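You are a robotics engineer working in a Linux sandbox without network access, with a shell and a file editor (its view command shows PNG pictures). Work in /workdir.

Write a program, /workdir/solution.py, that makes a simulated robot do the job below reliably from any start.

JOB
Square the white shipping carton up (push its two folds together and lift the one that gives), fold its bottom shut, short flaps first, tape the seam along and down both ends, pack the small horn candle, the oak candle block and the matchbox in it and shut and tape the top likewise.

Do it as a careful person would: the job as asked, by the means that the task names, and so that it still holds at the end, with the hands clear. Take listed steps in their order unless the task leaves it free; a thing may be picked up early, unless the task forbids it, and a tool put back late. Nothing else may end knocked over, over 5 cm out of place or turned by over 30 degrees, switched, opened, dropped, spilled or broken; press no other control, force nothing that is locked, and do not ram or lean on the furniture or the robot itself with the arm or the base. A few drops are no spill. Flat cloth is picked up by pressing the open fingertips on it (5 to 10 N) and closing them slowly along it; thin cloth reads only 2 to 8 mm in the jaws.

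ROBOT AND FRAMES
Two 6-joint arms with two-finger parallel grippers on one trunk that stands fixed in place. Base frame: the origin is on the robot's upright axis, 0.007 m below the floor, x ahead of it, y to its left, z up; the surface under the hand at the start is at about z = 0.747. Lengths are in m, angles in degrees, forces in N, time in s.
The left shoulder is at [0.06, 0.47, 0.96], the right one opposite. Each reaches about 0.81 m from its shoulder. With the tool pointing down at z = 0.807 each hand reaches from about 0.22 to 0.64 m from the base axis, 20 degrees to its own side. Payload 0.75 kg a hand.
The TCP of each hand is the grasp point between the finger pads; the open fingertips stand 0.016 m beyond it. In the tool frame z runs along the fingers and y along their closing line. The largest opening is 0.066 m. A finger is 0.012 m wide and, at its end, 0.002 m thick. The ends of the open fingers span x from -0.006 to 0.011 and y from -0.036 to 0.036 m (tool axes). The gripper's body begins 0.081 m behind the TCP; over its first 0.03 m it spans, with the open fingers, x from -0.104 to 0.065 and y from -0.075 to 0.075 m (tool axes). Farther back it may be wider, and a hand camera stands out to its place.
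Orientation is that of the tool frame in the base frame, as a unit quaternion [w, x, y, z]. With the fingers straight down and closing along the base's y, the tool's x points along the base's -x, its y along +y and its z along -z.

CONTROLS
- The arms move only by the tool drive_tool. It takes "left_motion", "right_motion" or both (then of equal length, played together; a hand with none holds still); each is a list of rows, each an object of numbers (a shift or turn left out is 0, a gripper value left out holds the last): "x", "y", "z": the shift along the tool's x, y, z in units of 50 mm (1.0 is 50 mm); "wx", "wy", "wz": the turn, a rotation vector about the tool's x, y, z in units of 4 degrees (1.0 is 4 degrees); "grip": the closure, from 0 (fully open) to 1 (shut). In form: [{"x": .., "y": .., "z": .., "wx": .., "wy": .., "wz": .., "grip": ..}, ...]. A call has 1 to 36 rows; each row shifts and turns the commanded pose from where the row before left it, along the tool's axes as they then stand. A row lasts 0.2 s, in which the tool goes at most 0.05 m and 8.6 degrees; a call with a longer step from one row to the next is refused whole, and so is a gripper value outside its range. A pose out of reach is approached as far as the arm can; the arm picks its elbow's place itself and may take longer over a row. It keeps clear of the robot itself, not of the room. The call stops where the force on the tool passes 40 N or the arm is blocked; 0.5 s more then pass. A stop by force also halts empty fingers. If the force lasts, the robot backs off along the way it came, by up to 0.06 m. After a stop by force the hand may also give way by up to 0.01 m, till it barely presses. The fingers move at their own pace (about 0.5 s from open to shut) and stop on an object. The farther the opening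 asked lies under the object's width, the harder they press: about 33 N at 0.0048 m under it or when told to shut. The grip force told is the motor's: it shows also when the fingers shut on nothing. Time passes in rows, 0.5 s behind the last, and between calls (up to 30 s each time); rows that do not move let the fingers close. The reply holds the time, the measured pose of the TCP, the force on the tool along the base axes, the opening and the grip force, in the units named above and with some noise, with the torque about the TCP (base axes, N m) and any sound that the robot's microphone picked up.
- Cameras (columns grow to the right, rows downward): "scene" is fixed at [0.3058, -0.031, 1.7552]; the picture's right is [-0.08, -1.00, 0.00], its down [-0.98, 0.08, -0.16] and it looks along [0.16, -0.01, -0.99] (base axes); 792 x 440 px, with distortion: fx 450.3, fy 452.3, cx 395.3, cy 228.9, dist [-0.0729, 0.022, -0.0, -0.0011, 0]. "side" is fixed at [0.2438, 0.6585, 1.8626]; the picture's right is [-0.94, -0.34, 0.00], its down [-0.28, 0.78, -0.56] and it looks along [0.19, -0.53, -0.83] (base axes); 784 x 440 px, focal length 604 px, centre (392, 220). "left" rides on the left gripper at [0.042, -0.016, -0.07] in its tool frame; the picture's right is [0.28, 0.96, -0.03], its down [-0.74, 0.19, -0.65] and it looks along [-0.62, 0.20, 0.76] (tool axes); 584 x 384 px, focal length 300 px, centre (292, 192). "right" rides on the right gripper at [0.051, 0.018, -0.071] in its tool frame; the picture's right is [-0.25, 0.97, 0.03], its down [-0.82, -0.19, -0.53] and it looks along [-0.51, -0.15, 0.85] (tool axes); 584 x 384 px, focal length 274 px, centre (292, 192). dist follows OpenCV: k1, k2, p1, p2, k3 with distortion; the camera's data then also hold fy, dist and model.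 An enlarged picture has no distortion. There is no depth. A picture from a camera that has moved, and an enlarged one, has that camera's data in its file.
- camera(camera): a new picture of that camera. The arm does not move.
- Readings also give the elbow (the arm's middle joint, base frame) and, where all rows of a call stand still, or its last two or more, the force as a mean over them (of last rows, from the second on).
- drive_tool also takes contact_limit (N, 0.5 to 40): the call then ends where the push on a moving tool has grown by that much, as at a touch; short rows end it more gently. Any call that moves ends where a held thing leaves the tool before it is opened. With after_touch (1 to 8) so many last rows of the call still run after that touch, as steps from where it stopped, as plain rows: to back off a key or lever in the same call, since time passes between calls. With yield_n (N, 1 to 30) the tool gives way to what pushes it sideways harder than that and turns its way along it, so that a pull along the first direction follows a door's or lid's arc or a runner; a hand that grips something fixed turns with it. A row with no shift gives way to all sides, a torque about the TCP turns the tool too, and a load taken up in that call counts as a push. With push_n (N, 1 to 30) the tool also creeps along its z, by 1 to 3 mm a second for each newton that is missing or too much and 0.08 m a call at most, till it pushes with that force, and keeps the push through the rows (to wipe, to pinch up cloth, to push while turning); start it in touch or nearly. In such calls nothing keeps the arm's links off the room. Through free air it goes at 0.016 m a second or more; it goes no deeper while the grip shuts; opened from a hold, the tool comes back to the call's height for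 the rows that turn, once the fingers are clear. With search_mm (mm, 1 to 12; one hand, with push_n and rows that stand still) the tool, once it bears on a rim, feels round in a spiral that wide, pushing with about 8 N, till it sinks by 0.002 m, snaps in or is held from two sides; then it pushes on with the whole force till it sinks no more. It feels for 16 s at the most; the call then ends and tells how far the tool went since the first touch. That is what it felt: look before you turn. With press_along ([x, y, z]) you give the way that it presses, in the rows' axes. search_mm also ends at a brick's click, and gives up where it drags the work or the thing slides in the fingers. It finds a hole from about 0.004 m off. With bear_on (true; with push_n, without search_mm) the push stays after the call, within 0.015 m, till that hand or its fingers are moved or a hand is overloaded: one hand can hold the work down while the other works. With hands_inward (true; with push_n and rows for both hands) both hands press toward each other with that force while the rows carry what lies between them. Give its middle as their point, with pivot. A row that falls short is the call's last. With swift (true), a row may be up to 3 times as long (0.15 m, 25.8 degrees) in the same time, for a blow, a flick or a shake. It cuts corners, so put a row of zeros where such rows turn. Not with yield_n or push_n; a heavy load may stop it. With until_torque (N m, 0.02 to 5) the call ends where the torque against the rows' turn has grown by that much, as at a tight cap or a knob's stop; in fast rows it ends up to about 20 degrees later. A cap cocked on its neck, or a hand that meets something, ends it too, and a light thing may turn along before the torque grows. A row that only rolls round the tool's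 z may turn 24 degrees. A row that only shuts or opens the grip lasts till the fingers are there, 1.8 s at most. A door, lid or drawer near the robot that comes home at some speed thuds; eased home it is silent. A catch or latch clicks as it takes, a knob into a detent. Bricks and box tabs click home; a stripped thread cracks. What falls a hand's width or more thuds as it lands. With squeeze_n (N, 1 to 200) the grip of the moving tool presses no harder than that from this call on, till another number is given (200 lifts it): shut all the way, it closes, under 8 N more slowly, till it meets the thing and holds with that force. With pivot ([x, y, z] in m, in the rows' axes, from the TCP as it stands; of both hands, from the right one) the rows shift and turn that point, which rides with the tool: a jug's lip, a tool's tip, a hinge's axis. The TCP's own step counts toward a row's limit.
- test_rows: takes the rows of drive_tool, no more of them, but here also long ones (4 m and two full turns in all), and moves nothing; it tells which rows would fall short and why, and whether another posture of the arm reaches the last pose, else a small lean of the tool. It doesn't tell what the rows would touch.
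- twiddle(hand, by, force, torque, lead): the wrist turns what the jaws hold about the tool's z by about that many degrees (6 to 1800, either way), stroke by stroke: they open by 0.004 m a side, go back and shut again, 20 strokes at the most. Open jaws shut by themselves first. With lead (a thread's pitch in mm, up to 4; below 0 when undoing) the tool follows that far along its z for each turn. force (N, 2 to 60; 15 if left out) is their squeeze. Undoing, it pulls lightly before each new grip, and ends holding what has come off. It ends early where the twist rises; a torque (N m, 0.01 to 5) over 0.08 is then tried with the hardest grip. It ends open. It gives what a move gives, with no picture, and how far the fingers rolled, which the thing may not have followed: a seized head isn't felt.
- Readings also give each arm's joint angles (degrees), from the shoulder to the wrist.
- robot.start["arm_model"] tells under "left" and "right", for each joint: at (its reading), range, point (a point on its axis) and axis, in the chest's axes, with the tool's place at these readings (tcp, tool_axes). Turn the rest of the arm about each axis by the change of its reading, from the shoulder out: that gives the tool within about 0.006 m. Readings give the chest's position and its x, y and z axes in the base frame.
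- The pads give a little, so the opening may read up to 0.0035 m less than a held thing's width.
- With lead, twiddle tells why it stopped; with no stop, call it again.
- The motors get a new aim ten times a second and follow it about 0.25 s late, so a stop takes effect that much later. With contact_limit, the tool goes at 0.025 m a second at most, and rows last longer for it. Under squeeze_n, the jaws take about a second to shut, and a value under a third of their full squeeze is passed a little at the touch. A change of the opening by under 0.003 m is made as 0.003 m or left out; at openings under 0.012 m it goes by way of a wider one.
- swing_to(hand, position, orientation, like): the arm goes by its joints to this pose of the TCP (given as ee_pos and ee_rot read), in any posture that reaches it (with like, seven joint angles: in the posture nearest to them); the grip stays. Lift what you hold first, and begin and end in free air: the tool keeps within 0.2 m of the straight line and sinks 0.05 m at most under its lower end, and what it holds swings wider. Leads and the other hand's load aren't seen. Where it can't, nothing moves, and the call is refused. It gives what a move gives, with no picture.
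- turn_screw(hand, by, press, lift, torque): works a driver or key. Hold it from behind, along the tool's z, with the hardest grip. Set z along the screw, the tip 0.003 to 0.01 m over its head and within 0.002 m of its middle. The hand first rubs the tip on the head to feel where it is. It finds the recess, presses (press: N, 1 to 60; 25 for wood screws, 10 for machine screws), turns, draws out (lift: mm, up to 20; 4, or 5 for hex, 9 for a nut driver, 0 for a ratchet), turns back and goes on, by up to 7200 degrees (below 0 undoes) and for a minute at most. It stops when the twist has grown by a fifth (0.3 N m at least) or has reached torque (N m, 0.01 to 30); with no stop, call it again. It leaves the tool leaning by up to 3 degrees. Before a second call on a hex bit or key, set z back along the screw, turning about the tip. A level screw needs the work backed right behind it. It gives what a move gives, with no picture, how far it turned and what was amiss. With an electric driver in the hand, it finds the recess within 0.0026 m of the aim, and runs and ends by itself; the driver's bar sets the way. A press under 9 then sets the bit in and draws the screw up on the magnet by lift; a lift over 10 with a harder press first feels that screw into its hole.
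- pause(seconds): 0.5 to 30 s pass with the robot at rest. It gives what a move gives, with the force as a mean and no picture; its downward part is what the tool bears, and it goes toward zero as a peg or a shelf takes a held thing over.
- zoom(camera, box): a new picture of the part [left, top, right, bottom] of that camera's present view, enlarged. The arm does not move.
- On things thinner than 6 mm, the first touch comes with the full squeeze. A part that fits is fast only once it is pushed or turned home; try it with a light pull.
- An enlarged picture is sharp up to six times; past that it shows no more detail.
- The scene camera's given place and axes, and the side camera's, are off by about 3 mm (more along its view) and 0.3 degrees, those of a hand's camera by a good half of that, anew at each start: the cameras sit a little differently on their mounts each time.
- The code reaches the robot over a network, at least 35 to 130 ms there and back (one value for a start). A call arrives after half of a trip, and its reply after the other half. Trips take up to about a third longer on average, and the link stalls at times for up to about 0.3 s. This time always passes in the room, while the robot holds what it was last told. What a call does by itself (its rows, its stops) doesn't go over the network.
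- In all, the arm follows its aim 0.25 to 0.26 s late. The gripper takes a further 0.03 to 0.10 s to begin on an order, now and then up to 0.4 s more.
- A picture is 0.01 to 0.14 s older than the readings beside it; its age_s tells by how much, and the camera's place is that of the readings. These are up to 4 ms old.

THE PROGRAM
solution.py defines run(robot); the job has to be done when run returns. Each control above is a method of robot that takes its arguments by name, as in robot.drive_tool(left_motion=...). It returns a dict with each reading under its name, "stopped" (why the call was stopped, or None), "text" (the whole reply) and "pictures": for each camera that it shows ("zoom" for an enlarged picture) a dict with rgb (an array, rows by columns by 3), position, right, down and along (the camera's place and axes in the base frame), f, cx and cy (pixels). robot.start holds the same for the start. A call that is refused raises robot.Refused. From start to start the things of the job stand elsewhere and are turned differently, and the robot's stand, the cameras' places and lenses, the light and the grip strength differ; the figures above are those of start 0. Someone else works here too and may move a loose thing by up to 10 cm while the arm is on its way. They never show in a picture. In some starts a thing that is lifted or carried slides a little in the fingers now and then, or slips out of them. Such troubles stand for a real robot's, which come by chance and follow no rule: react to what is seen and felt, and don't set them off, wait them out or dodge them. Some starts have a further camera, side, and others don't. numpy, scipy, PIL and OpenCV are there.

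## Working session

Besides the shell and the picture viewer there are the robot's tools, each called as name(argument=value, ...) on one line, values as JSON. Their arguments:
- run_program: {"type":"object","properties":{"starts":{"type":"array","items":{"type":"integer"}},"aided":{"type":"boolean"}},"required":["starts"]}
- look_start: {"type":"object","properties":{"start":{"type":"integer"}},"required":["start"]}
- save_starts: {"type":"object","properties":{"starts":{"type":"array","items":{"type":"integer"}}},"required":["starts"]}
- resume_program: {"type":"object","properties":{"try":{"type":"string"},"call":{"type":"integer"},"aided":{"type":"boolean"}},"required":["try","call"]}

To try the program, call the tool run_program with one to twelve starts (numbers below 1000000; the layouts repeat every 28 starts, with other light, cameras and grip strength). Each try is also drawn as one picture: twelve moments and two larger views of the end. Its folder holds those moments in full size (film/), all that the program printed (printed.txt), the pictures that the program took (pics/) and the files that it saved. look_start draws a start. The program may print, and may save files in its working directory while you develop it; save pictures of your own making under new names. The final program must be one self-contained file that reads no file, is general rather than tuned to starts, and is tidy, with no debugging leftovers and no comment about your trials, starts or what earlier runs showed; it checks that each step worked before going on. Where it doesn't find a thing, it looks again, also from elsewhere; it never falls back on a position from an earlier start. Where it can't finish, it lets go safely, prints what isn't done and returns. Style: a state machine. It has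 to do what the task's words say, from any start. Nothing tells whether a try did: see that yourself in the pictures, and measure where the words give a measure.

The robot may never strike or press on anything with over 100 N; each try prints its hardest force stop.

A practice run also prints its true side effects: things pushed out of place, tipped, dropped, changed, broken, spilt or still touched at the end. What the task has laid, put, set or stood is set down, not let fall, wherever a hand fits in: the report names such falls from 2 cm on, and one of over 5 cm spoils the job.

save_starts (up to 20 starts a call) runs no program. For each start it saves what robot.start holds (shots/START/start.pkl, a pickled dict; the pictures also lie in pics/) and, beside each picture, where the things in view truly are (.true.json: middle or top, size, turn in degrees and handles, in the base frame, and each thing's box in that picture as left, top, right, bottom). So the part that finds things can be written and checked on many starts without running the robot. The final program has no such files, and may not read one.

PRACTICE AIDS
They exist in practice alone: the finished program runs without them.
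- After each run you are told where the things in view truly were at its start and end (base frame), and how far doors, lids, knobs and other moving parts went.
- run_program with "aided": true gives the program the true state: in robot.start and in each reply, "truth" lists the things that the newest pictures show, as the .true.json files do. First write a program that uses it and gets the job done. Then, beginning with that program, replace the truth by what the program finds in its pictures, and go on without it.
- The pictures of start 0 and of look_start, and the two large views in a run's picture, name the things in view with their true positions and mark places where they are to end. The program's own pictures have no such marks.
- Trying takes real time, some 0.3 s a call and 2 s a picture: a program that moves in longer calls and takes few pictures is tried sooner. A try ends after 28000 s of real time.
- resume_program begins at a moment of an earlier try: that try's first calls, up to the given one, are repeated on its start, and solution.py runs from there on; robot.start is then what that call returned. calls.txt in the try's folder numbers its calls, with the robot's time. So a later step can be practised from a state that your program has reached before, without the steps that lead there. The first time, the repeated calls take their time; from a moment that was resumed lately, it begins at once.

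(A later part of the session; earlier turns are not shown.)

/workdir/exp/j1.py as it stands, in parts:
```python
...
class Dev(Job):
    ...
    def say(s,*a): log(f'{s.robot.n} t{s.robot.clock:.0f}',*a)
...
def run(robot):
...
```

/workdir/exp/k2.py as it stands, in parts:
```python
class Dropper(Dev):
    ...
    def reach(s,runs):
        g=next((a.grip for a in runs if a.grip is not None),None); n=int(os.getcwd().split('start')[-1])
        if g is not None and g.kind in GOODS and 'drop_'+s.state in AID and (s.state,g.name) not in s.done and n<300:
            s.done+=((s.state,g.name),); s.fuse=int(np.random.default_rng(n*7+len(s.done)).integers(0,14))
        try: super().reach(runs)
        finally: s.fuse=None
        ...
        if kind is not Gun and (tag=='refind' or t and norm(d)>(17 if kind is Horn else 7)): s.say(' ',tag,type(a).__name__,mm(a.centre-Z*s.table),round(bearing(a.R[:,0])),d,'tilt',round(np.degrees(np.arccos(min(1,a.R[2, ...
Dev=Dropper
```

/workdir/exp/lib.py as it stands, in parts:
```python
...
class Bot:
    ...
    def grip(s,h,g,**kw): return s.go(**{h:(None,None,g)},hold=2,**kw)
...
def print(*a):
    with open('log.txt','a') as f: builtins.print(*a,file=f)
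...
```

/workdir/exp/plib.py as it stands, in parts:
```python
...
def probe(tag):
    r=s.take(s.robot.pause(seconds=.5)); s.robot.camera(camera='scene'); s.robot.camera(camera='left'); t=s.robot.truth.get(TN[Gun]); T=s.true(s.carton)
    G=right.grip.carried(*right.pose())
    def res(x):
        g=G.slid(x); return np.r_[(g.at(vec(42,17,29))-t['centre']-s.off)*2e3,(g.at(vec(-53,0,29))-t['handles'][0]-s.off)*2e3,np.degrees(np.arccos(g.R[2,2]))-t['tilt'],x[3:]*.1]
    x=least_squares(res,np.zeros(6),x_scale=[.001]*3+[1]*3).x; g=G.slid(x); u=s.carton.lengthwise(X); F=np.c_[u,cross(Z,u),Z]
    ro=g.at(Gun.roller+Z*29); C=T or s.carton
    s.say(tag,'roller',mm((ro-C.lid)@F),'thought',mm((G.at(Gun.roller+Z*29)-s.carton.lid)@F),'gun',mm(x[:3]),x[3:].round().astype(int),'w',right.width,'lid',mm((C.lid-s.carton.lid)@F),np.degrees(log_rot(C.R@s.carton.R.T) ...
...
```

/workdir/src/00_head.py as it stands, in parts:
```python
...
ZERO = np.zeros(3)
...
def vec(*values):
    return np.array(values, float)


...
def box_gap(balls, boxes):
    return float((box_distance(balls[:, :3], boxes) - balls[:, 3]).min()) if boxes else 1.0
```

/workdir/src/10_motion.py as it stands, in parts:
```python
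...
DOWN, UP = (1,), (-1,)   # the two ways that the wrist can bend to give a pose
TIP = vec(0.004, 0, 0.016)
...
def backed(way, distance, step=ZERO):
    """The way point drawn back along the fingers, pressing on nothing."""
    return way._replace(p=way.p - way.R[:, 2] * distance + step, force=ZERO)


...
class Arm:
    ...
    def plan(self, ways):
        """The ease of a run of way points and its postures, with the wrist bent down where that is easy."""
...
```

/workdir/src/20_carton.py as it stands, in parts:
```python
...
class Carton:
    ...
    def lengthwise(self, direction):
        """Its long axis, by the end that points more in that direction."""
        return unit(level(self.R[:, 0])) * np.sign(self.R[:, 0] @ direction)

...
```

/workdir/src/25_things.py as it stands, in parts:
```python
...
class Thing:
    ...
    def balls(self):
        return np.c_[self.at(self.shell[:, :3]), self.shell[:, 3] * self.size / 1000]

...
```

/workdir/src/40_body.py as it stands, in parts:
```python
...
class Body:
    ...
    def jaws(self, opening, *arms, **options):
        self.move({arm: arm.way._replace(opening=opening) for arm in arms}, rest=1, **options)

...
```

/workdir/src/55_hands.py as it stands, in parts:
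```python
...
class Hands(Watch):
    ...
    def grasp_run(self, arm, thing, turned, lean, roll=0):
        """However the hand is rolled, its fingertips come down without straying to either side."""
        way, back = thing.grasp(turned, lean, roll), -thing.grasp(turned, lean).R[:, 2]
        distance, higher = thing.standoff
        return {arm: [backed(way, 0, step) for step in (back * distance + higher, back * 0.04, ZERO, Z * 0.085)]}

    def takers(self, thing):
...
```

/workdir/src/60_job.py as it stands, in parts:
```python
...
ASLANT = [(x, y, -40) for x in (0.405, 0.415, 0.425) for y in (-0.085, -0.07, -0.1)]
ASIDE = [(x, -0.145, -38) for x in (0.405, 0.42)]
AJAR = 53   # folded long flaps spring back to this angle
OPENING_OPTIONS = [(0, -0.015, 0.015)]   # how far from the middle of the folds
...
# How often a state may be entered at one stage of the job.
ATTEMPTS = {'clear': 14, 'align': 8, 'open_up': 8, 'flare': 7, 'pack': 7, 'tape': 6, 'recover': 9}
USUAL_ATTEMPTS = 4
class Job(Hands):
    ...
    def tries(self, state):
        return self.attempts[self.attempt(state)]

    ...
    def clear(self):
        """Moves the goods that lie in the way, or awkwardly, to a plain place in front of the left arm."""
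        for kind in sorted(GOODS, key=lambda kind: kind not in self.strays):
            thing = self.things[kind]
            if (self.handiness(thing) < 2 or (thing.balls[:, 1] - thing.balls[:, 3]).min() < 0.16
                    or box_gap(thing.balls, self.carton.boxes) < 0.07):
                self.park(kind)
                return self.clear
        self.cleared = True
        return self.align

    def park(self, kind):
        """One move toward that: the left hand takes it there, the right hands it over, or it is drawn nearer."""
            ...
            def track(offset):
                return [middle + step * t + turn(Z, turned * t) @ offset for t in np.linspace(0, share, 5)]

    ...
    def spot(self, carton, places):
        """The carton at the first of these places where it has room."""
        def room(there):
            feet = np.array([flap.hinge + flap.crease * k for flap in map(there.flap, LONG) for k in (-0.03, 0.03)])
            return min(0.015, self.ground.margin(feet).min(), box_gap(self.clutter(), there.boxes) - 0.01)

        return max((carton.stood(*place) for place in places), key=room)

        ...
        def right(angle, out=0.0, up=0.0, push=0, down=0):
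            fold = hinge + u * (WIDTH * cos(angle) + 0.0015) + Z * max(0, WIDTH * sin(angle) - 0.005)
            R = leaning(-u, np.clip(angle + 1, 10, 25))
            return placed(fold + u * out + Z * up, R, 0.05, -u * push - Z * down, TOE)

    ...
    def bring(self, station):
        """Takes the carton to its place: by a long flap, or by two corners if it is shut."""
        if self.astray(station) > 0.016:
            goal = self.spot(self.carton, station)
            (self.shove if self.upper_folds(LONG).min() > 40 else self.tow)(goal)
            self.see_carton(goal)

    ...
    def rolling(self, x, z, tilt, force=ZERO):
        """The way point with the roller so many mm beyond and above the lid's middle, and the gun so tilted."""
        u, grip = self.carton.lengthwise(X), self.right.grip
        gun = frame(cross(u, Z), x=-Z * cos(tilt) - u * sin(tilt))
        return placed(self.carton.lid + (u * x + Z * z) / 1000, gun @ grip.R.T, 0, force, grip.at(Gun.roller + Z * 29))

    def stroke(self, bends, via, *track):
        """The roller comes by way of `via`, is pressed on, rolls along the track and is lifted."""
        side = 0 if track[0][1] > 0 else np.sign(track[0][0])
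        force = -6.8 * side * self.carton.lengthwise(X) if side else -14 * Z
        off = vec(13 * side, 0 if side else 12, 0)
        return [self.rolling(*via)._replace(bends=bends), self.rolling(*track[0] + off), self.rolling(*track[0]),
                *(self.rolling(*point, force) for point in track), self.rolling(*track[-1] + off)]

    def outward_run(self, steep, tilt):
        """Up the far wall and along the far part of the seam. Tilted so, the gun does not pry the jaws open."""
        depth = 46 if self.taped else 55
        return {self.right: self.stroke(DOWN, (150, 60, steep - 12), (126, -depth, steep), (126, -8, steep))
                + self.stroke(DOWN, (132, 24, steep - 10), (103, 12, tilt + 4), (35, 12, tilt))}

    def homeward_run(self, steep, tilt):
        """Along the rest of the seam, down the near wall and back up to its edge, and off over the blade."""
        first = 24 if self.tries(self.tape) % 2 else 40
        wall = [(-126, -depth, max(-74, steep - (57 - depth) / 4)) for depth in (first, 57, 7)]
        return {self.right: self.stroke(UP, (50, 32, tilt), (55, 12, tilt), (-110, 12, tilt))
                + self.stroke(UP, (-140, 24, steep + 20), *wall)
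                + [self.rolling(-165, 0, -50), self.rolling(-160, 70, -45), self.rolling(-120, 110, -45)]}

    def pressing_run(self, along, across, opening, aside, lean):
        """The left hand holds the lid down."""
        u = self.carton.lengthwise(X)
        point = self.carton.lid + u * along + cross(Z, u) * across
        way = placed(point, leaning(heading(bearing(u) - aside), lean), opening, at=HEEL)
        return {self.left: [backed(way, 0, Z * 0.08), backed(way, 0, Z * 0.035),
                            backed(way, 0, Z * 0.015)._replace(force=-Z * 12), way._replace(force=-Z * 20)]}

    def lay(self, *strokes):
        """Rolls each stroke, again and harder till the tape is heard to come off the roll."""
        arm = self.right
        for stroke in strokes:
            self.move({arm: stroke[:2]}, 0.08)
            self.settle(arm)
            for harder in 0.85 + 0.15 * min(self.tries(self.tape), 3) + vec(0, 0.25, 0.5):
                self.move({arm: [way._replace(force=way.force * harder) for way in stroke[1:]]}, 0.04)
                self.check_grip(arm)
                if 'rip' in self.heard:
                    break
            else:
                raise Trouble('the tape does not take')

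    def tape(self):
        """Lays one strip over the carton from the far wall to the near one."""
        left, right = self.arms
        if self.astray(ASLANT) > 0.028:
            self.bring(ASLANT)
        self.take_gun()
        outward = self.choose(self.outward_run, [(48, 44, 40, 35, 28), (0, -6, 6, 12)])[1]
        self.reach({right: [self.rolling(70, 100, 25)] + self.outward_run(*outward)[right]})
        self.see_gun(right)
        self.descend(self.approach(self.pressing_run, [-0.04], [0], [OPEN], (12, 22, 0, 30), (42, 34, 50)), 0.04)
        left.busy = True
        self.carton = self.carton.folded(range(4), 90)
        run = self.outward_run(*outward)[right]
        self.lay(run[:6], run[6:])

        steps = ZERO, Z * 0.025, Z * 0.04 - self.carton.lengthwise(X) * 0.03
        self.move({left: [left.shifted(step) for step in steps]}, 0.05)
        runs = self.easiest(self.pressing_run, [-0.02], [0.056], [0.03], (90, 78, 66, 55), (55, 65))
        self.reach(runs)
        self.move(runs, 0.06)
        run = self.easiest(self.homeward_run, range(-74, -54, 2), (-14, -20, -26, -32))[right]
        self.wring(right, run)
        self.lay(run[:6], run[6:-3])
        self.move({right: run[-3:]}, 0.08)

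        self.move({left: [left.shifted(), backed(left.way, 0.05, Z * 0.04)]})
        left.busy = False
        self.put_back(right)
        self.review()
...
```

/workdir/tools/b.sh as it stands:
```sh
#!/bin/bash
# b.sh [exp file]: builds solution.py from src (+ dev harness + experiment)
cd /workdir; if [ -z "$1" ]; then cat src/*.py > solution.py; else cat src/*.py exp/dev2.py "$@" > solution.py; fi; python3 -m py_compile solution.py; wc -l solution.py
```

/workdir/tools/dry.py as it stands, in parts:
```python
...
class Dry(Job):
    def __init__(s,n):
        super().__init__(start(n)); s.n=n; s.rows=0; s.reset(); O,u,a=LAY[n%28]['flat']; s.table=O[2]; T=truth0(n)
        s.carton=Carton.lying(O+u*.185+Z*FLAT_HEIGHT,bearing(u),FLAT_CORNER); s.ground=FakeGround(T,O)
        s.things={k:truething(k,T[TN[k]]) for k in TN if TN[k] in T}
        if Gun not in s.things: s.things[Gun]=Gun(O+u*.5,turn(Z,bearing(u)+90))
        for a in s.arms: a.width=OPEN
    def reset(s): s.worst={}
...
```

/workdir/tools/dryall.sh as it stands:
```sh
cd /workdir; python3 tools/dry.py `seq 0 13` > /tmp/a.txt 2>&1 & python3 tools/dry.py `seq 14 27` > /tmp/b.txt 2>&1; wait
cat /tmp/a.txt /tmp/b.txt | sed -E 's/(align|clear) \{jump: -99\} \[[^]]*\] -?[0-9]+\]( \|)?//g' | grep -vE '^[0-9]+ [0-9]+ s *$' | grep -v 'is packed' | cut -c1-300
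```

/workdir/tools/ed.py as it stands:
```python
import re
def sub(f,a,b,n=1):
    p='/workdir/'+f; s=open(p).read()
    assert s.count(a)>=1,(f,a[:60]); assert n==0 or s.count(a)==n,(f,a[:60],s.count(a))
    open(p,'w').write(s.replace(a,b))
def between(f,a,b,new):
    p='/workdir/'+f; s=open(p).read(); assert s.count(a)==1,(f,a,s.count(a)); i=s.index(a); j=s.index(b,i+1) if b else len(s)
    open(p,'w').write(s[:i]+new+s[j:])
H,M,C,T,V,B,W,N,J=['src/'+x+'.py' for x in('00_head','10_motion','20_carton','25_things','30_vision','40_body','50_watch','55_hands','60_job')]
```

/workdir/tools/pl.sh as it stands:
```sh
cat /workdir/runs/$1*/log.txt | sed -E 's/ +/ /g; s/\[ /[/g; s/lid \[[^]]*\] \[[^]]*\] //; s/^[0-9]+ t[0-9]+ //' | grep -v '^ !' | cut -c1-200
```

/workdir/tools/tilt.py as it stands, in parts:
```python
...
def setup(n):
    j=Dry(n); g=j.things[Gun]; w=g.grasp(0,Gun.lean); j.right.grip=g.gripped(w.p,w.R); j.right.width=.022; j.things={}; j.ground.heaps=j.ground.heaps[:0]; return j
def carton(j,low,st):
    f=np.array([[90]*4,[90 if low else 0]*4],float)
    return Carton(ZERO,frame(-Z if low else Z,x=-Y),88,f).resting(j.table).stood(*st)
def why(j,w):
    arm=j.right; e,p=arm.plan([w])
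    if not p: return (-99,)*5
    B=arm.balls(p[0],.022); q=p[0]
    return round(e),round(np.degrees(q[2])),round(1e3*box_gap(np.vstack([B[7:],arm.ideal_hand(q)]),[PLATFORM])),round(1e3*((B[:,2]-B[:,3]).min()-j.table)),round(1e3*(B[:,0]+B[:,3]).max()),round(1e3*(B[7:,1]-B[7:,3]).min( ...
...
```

resume_program(try="091_start343", call=352, aided=true)

```text
start 343: the program ran to its end; ended at 673 s after 64 calls; force stops 0; side effects: order box back bottom is still touched; order gun is still touched; picture: runs/094_start343/film.png
truly, at the start (base frame, m): white shipping carton middle [0.357, -0.093, 0.741], turned -64.0 degrees; small horn candle middle [0.308, 0.14, 0.752], turned 108.0 degrees; white shipping carton inside top [0.316, -0.112, 0.817], turned -64.0 degrees; oak candle block middle [0.453, 0.166, 0.758], turned 56.0 degrees; matchbox middle [0.598, 0.111, 0.75], turned 83.0 degrees; white shipping carton left bottom flap middle [0.265, -0.098, 0.747], turned to 0.0 degrees (shut 90.0, open 0.0); white shipping carton front bottom flap middle [0.277, -0.131, 0.741], turned to 0.0 degrees (shut 90.0, open 0.0); white shipping carton left wall middle [0.341, -0.061, 0.747], turned to 2.0 degrees (shut 90.0, open 0.0); white shipping carton back bottom flap middle [0.342, -0.266, 0.75], turned to 0.0 degrees (shut 90.0, open 0.0); white shipping carton back wall middle [0.422, -0.227, 0.75], turned to 178.0 degrees (shut 90.0, open 0.0); white shipping carton left top flap middle [0.418, -0.024, 0.747], turned to 0.0 degrees (shut 90.0, open 0.0); white shipping carton front top flap middle [0.436, -0.054, 0.741], turned to 0.0 degrees (shut 90.0, open 0.0); white shipping carton back top flap middle [0.502, -0.189,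 0.75], turned to 0.0 degrees (shut 90.0, open 0.0); folded blue t-shirt middle [0.388, 0.341, 0.77], turned -91.0 degrees; folded blue t-shirt middle [0.398, 0.345, 0.749], turned -94.0 degrees; red tape gun middle [0.42, -0.44, 0.768], turned -21.0 degrees
truly, at the end (base frame, m): white shipping carton middle [0.357, -0.144, 0.865], turned -42.0 degrees; white shipping carton inside top [0.407, -0.086, 0.91], turned -42.0 degrees; white shipping carton back bottom flap middle [0.438, -0.062, 0.916], turned to 90.3 degrees (shut 90.0, open 0.0); red tape gun middle [0.341, -0.025, 1.088], turned -55.0 degrees; white shipping carton back wall middle [0.463, -0.033, 0.865], turned to 92.6 degrees (shut 90.0, open 0.0); white shipping carton left bottom flap middle [0.354, -0.041, 0.912], turned to 90.2 degrees (shut 90.0, open 0.0); white shipping carton front bottom flap middle [0.382, -0.115, 0.916], turned to 90.2 degrees (shut 90.0, open 0.0); white shipping carton right bottom flap middle [0.466, -0.136, 0.912], turned to 90.0 degrees (shut 90.0, open 0.0); white shipping carton left wall middle [0.326, -0.014, 0.865], turned to 87.4 degrees (shut 90.0, open 0.0); white shipping carton back top flap middle [0.463, -0.033, 0.776], turned to -0.1 degrees (shut 90.0, open 0.0); white shipping carton right wall middle [0.494, -0.163, 0.865], turned to 87.4 degrees (shut 90.0, open 0.0); white shipping carton left top flap middle [0.326, -0.014, 0.78], turned to -0.7 degrees (shut 90.0, open 0.0); white shipping carton right top flap middle [0.493, -0.163, 0.78], turned to 0.1 degrees (shut 90.0, open 0.0); carton leaflet middle [0.795, -0.06, 0.871], turned -81.0 degrees; folded blue t-shirt middle [0.388, 0.341, 0.77], turned -91.0 degrees; folded blue t-shirt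 middle [0.398, 0.345, 0.749], turned -94.0 degrees
truly, parts that move: white shipping carton left bottom flap turns from 90 (shut) to 0 (open) degrees: 0 at the start, 0 to 90.2 on the way, 90.2 at the end; white shipping carton front bottom flap turns from 90 (shut) to 0 (open) degrees: 0 at the start, 0 to 90.3 on the way, 90.2 at the end; white shipping carton left wall turns from 90 (shut) to 0 (open) degrees: 2 at the start, 2 to 87.4 on the way, 87.4 at the end; white shipping carton back bottom flap turns from 90 (shut) to 0 (open) degrees: 0 at the start, 0 to 90.3 on the way, 90.3 at the end; white shipping carton back wall turns from 90 (shut) to 0 (open) degrees: 178 at the start, 92.6 to 178 on the way, 92.6 at the end; white shipping carton left top flap turns from 90 (shut) to 0 (open) degrees: 0 at the start, -0.7 to 0 on the way, -0.7 at the end; white shipping carton front top flap turns from 90 (shut) to 0 (open) degrees: 0 at the start, 0 to 0 on the way, 0 at the end; white shipping carton back top flap turns from 90 (shut) to 0 (open) degrees: 0 at the start, -0.2 to 0.6 on the way, -0.1 at the end
```

```bash
cd /workdir; bash tools/pl.sh 094
```

```text
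top 14 a roller [111 9 11] thought [105 2 12] gun [-1 0 -2] [3 1 2] w 0.0219 axis [-3 -1] F [0 -1 10] T [-0.1 0.59 -0.01] rip
top 14 b roller [48 5 11] thought [43 2 12] gun [0 -1 -2] [1 0 2] w 0.0219 axis [-1 0] F [4 6 11] T [-0.07 0.17 0.09] rip, rip
mark mid
top2 14 a roller [61 3 11] thought [58 4 17] gun [7 -1 -1] [0 -1 1] w 0.0219 axis [0 0] F [0 -1 8] T [0.39 -0.2 -0.02] rip
top2 14 b roller [-87 0 11] thought [-100 2 16] gun [6 -2 -2] [-1 -1 4] w 0.0222 axis [0 1] F [6 -7 6] T [0.05 -0.4 0.14] rip, rip, rip
top2 10 a roller [65 2 11] thought [58 3 16] gun [6 -1 -1] [0 -1 2] w 0.0219 axis [0 0] F [-1 0 6] T [-0.01 -0.09 -0.07] snap, rip
top2 10 b roller [-94 2 11] thought [-102 2 17] gun [7 -1 -1] [0 -1 2] w 0.022 axis [-1 0] F [5 -7 2] T [0.07 -0.23 0.11] rip, rip, rip
top2 18 a roller [61 -2 11] thought [58 2 17] gun [7 -2 -1] [-1 -2 1] w 0.0219 axis [0 1] F [0 0 14] T [-0.03 -0.04 -0.09] snap, rip
top2 18 b roller [-59 -12 13] thought [-99 -2 7] gun [5 -2 -1] [-4 -4 12] w 0.0251 axis [2 6] F [6 -5 4] T [0.26 -0.59 0.24] rip, rip, rip
top2 10 a roller [61 -9 11] thought [58 -1 14] gun [5 -1 -1] [0 -3 1] w 0.0219 axis [-1 3] F [-1 -7 2] T [0.03 0.03 -0.06] snap, rip
top2 10 b roller [-101 -6 11] thought [-103 1 14] gun [5 -1 -1] [0 -3 1] w 0.0219 axis [-1 3] F [5 -8 1] T [0.03 -0.16 0.15] rip, rip, rip
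free roller [-106 -9 21] thought [-108 0 23] gun [5 -2 -1] [-2 -3 1] w 0.0219 axis [1 4] F [1 -3 -9] T [0.19 0.24 -0.05] 
```

```bash
cd /workdir
cat > tools/tilt2.py <<'E'
exec(open('/workdir/tools/tilt.py').read().split("if __name__")[0])
used=Counter()
for n in range(28):
    j=Dry(n); j.things={Gun:j.things[Gun]}
    for low in (0,1):
        c=j.spot(carton(j,low,ASLANT[0]),ASLANT); used[tuple(c.centre[:2].round(3).tolist())]+=1
print(used)
j=setup(7)
for st in [(.405,-.085,-40),(.425,-.1,-40),(.425,-.07,-40),(.39,-.07,-36)]:
  for low in (0,1):
    j.carton=carton(j,low,st); print(st,low)
    def leaf(w):
        p=j.right.plan([w])[1]
        if not p: return None
        B=j.right.balls(p[0],.022); B=B[B[:,1]+B[:,3]>-.40]; return round(1e3*(((.655+.55*(B[:,2]-j.table)-B[:,0])*.876-B[:,3]).min()))
    print('  far',[(t,*why(j,w)[:2],leaf(w)) for t in (48,55,62) for w in [j.rolling(139,-46 if low else -55,t)._replace(bends=DOWN)]])
    print('  top2',[(x,[why(j,j.rolling(x,12,t)._replace(bends=UP))[0] for t in (2,-3,-8,-14,-20)]) for x in (55,-30,-110)])
E
python3 tools/tilt2.py
```

```text
Counter({(0.405, -0.085): 56})
(0.405, -0.085, -40) 0
  far [(48, 19, 62, 67), (55, 13, 56, 59), (62, 7, 51, 42)]
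  top2 [(55, [10, 0, -99, -99, 9]), (-30, [-99, -99, 0, 12, 23]), (-110, [-99, 5, 14, 23, 30])]
(0.405, -0.085, -40) 1
  far [(48, 13, 64, 36), (55, 7, 57, 28), (62, 0, 50, 10)]
  top2 [(55, [16, 9, -99, 1, 11]), (-30, [-1, -99, 8, 15, 20]), (-110, [1, 14, 18, 24, 30])]
(0.425, -0.1, -40) 0
  far [(48, 14, 52, 50), (55, 7, 45, 42), (62, 0, 38, 24)]
  top2 [(55, [13, 5, -99, -99, 4]), (-30, [-1, -99, -99, 8, 20]), (-110, [-99, 0, 10, 20, 28])]
(0.425, -0.1, -40) 1
  far [(48, 9, 55, 18), (55, 2, 46, 10), (62, -99, -99, None)]
  top2 [(55, [19, 14, 1, -99, 9]), (-30, [7, -99, 0, 13, 17]), (-110, [-99, 9, 16, 21, 27])]
(0.425, -0.07, -40) 0
  far [(48, 14, 52, 50), (55, 7, 45, 42), (62, 0, 38, 24)]
  top2 [(55, [9, 0, -99, -99, 7]), (-30, [-99, -99, -2, 10, 21]), (-110, [-99, 3, 11, 20, 28])]
(0.425, -0.07, -40) 1
  far [(48, 9, 54, 18), (55, 1, 46, 10), (62, -99, -99, None)]
  top2 [(55, [17, 7, -99, -1, 11]), (-30, [-1, -99, 5, 15, 20]), (-110, [-3, 11, 18, 23, 29])]
(0.39, -0.07, -36) 0
  far [(48, 16, 56, 70), (55, 10, 50, 61), (62, 3, 44, 40)]
  top2 [(55, [12, 3, -99, -99, 6]), (-30, [-3, -99, -4, 10, 21]), (-110, [-99, 2, 12, 21, 29])]
(0.39, -0.07, -36) 1
  far [(48, 11, 59, 38), (55, 4, 51, 29), (62, -99, -99, None)]
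  top2 [(55, [18, 12, -2, -99, 9]), (-30, [4, -99, 3, 14, 18]), (-110, [-5, 11, 17, 22, 28])]
```

```bash
cd /workdir && python3 - <<'E'
exec(open('tools/ed.py').read())
between(J,"    def stroke(self, bends, via, *track):","    def pressing_run(",'''    def stroke(self, bends, via, *track):
        """The roller comes by way of `via`, is pressed on as hard as the grip bears, rolls along and is lifted."""
        side = 0 if track[0][1] > 0 else np.sign(track[0][0])
        force = -6.8 * side * self.carton.lengthwise(X) if side else -min(14, self.right.squeeze / 2) * Z
        off = vec(13 * side, 0 if side else 12, 0)
        return [self.rolling(*via)._replace(bends=bends), self.rolling(*track[0] + off), self.rolling(*track[0]),
                *(self.rolling(*point, force) for point in track), self.rolling(*track[-1] + off)]

    def outward_run(self, steep, tilt):
        """Over the far wall and the far part of the seam. The squarer the gun stands, the less it pries the jaws."""
        wall = [(126, -depth, steep - depth / 6.5) for depth in (26, 46 if self.taped else 55, 8)]
        return {self.right: self.stroke(DOWN, (150, 60, steep - 20), *wall)
                + self.stroke(DOWN, (132, 24, steep - 15), (103, 12, tilt + 4), (35, 12, tilt))}

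    def homeward_run(self, steep, tilt):
        """Along the rest of the seam, down the near wall and back up to its edge, and off over the blade."""
        first = 24 if self.tries(self.tape) % 2 else 40
        wall = [(-126, -depth, max(-82, steep - (57 - depth) / 3.5)) for depth in (first, 57, 7)]
        return {self.right: self.stroke(UP, (50, 32, tilt), (55, 12, tilt), (-110, 12, tilt + 12))
                + self.stroke(UP, (-140, 24, steep + 20), *wall)
                + [self.rolling(-165, 0, -50), self.rolling(-160, 70, -45), self.rolling(-120, 110, -45)]}

''')
sub(J,"""            for harder in 0.85 + 0.15 * min(self.tries(self.tape), 3) + vec(0, 0.25, 0.5):
""","""            for effort in min(self.tries(self.tape) - 1, 2) + vec(0, 1.5, 3):
                harder = 1 + effort * (arm.squeeze - 15) / 120
""")
sub(J,"[(48, 44, 40, 35, 28), (0, -6, 6, 12)]","[range(63, 28, -4), (0, -6, 6, 12)]")
sub(J,"self.lay(run[:6], run[6:])","self.lay(run[:7], run[7:])")
sub(J,"range(-74, -54, 2), (-14, -20, -26, -32)","range(-80, -54, 2), range(-14, -34, -3)")
sub(J,"'tape': 6","'tape': 8")
E
sed -i 's/for a in s.arms: a.width=OPEN$/for a in s.arms: a.width=OPEN; a.squeeze=30/' tools/dry.py
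python3 tools/dry.py 7 | tr '|' '\n' | grep tape;  python3 tools/dry.py 20 | tr '|' '\n' | grep tape; time bash tools/dryall.sh
```

```text
The carton is packed, shut and taped.
 tape {} [(5, 0, 38), (5, 63, 0), (5, -0.04, 0, 0.066, 12, 42), (5, -0.02, 0.056, 0.03, 78, 65), (5, -80, -20)] 
 tape {} [(5, 0, 38), (4, 63, 0), (5, -0.04, 0, 0.066, 12, 42), (5, -0.02, 0.056, 0.03, 78, 55), (5, -62, -17)] 
The carton is packed, shut and taped.
 tape {} [(5, 0, 38), (5, 63, 0), (5, -0.04, 0, 0.066, 12, 42), (5, -0.02, 0.056, 0.03, 78, 65), (5, -80, -20)] 
 tape {} [(5, 0, 38), (5, 59, 0), (5, -0.04, 0, 0.066, 12, 42), (5, -0.02, 0.056, 0.03, 78, 55), (5, -60, -17)] 
real	1m36.443s
user	3m9.572s
sys	0m0.347s
```

```bash
cd /workdir && for n in 13 20 2; do echo == $n; grep -vE '  see |heard|gun seen|glance moved|felt' runs/090_start$n/log.txt | sed -E 's/ +/ /g; s/\[ /[/g' | awk '/clear|pack|DROP|TROUBLE|find|close|unseen|STOP|TAPED|give/' | cut -c1-170; done
```

```text
== 13
58 t81 clear
75 t118 DROP horn candle 6 [462 178 847]
76 t120 TROUBLE dropped ['park', 'carry_aside', 'put', 'reach', 'reach', 'travel', 'sweep', 'follow', 'play']
100 t147 refind FlippedHorn [400 76 0] -81 [4 -11 8] tilt 2 86
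100 t147 clear
119 t207 clear
137 t224 DROP candle block 13 [591 274 984]
138 t228 TROUBLE dropped ['park', 'carry_aside', 'put', 'reach', 'reach', 'travel', 'sweep', 'follow', 'play']
162 t252 refind EdgewiseBlock [612 301 3] 141 [2 -3 0] tilt 4 90
162 t252 clear
174 t282 close Matchbox [615 -125 0] 137 [-23 74 0] tilt 0 0
174 t282 unseen Matchbox
181 t289 refind Matchbox [638 -199 1] 138 [0 0 1] tilt 0 0
200 t312 DROP matchbox 0 [616 -175 858]
201 t313 TROUBLE dropped ['park', 'carry_aside', 'put', 'reach', 'reach', 'travel', 'sweep', 'follow', 'play']
225 t336 refind Matchbox [640 -196 1] 138 [-1 0 1] tilt 0 0
225 t336 clear
STOPPED 239 368.8 stopped in row 5 (right hand): the held thing left the tool; the commanded pose is now the measured one
241 t370 TROUBLE stopped in row 5 (right hand): the held thing left the tool; the commanded pose is now the measured one ['park', 'carry_aside', 'pick', 'move', 'play', '
266 t394 refind Matchbox [640 -192 1] 145 [-1 0 1] tilt 0 0
266 t394 clear
289 t444 clear
311 t483 clear
532 t907 NOT TAPED
598 t1039 TAPED
707 t1213 pack
724 t1237 DROP horn candle 6 [523 438 897]
725 t1243 TROUBLE dropped ['reach', 'reach', 'travel', 'sweep', 'follow', 'play']
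746 t1268 refind FlippedHorn [534 392 0] -29 [13 -5 8] tilt 3 86
746 t1268 pack
774 t1328 pack
795 t1347 DROP candle block 11 [510 118 969]
796 t1354 TROUBLE dropped ['reach', 'reach', 'travel', 'sweep', 'follow', 'play']
810 t1370 pack
815 t1380 close EdgewiseBlock [612 301 3] 142 [77 252 12] tilt 4 180
815 t1380 unseen Block
837 t1427 TROUBLE the candle block is not to be seen ['park', 'drag', 'approach', 'in_place', 'find_again', 'find_again']
848 t1465 pack
853 t1474 close EdgewiseBlock [612 301 3] 142 [77 252 12] tilt 4 180
853 t1474 unseen Block
875 t1524 TROUBLE the candle block is not to be seen ['park', 'drag', 'approach', 'in_place', 'find_again', 'find_again']
== 20
58 t78 clear
72 t114 DROP horn candle 5 [408 237 845]
73 t116 TROUBLE dropped ['park', 'carry_aside', 'put', 'reach', 'reach', 'travel', 'sweep', 'follow', 'play']
97 t142 refind Horn [403 229 1] 13 [11 -2 6] tilt 28 83
97 t142 clear
113 t195 DROP candle block 0 [485 154 841]
114 t196 TROUBLE dropped ['park', 'carry_aside', 'put', 'reach', 'reach', 'travel', 'sweep', 'follow', 'play']
128 t211 clear
147 t238 clear
165 t255 DROP matchbox 12 [589 321 994]
166 t259 TROUBLE dropped ['park', 'carry_aside', 'put', 'reach', 'reach', 'travel', 'sweep', 'follow', 'play']
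189 t282 refind Matchbox [609 290 26] 25 [-1 0 2] tilt 40 40
189 t282 clear
415 t720 TAPED
524 t890 pack
STOPPED 537 906.1 stopped in row 4 (left hand): the force on the tool passed its limit at 48 N (the readings are from after the stop); the commanded
539 t908 TROUBLE stopped in row 4 (left hand): the force on the tool passed its limit at 48 N (the readings are from after the stop); the commanded pose is now the mea ['
551 t920 pack
568 t942 DROP horn candle 4 [374 298 880]
569 t944 TROUBLE dropped ['park', 'carry_aside', 'put', 'reach', 'reach', 'travel', 'sweep', 'follow', 'play']
592 t970 refind Horn [405 288 42] 21 [9 3 9] tilt 1 86
592 t970 pack
619 t1038 pack
636 t1063 DROP candle block 7 [525 425 907]
637 t1065 TROUBLE dropped ['reach', 'reach', 'travel', 'sweep', 'follow', 'play']
651 t1083 pack
654 t1095 close Block [474 557 2] 24 [-145 159 3] tilt 0 174
654 t1095 unseen Block
663 t1108 refind UpturnedBlock [616 399 8] 33 [-4 3 8] tilt 8 174
663 t1108 TROUBLE the work is out of reach ['pick', 'approach']
674 t1128 pack
677 t1138 close UpturnedBlock [616 399 8] 33 [-4 3 8] tilt 8 174
677 t1138 unseen Block
686 t1150 refind UpturnedBlock [619 394 5] 32 [-1 -1 6] tilt 7 174
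691 t1168 unseen Block
702 t1184 refind UpturnedBlock [619 395 5] 33 [-1 -1 5] tilt 6 174
707 t1203 unseen Block
723 t1228 refind UpturnedBlock [555 504 2] 31 [0 -1 6] tilt 1 180
723 t1228 pack
746 t1279 pack
766 t1305 DROP matchbox 12 [503 123 966]
767 t1308 TROUBLE dropped ['reach', 'reach', 'travel', 'sweep', 'follow', 'play']
== 2
58 t80 clear
73 t119 DROP horn candle 13 [477 464 884]
74 t123 TROUBLE dropped ['park', 'carry_aside', 'put', 'reach', 'reach', 'travel', 'sweep', 'follow', 'play']
94 t145 refind Horn [470 442 43] 19 [7 3 10] tilt 8 86
94 t145 clear
110 t181 DROP matchbox 7 [583 257 853]
111 t184 TROUBLE dropped ['park', 'carry_aside', 'put', 'reach', 'reach', 'travel', 'sweep', 'follow', 'play']
135 t206 refind Matchbox [589 263 40] 11 [1 -1 1] tilt 3 0
135 t206 clear
142 t234 unseen Block
166 t278 refind EdgewiseBlock [591 259 5] 10 [-1 8 15] tilt 8 0
171 t313 close EdgewiseBlock [590 259 6] 11 [-2 8 15] tilt 8 0
176 t316 close EdgewiseBlock [591 254 6] 11 [-1 3 15] tilt 8 0
180 t325 DROP candle block 10 [570 466 860]
181 t328 TROUBLE dropped ['park', 'carry_aside', 'put', 'reach', 'reach', 'travel', 'sweep', 'follow', 'play']
211 t378 TROUBLE the candle block is not to be seen ['find_again', 'find_again']
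241 t450 refind UpturnedBlock [567 423 8] 1 [-17 174 8] tilt 34 0
241 t450 clear
473 t925 TAPED
584 t1104 pack
601 t1127 DROP horn candle 12 [478 206 957]
602 t1134 TROUBLE dropped ['reach', 'reach', 'travel', 'sweep', 'follow', 'play']
626 t1158 refind FlippedHorn [403 87 -1] -15 [8 -2 7] tilt 3 86
650 t1218 pack
650 t1218 TROUBLE the horn candle is out of reach ['park']
661 t1235 pack
661 t1235 TROUBLE the horn candle is out of reach ['park']
672 t1252 pack
672 t1252 TROUBLE the horn candle is out of reach ['park']
```

```bash
cd /workdir && python3 - <<'E'
exec(open('tools/ed.py').read())
sub(J,"""AJAR = 53 ""","""AWAY = [(x, y, -90) for y in (-0.18, -0.15) for x in (0.385, 0.4, 0.415)]
AJAR = 53 """)
sub(J,"""        else:
            self.park(kind)
        return self.pack
""","""        else:
            if box_gap(thing.balls, self.carton.boxes) < 0.07:
                self.bring(AWAY)
            self.park(kind)
            return self.flare
        return self.pack
""")
sub(N,"""        distance, higher = thing.standoff
        return {arm: [backed(way, 0, step) for step in (back * distance + higher, back * 0.04, ZERO, Z * 0.085)]}
""","""        lowest = (way.p + way.R @ TIP)[2] - abs(way.R[2, 1]) * way.opening / 2
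        way = backed(way, 0, Z * max(0, self.table + 0.003 - lowest))
        distance, higher = thing.standoff
        return {arm: [backed(way, 0, step) for step in (back * distance + higher, back * 0.04, ZERO, Z * 0.085)]}
""")
sub(J,"'flare': 7","'flare': 9")
E
sed -i 's/and n<300:/and n<10:/' exp/k2.py
python3 - <<'E'
p='/workdir/exp/k2.py'; s=open(p).read()
s=s.replace("integers(0,14))","integers(11,13))")
s=s.replace("Dev=Dropper","""    def lay(s,*st):
        s.laying=[]
        try: super().lay(*st)
        finally: s.say('  lay',s.right.squeeze,s.laying); s.laying=None
    laying=None
    def check_grip(s,arm):
        if s.laying is not None: s.laying.append((round(arm.width*1e3,1),''.join(x.strip()[:1] for x in s.heard.split(','))))
        super().check_grip(arm)
Dev=Dropper""")
open(p,'w').write(s)
E
echo "drop_pack" > exp/aid.txt; bash tools/b.sh; python3 tools/smoke2.py 3 | tail -2;  bash tools/b.sh exp/j1.py exp/k2.py
```

```text
2593 solution.py
The carton is packed, shut and taped.
hash 339cc1e81d260ae19db9b5a96a0ed788
2809 solution.py
```

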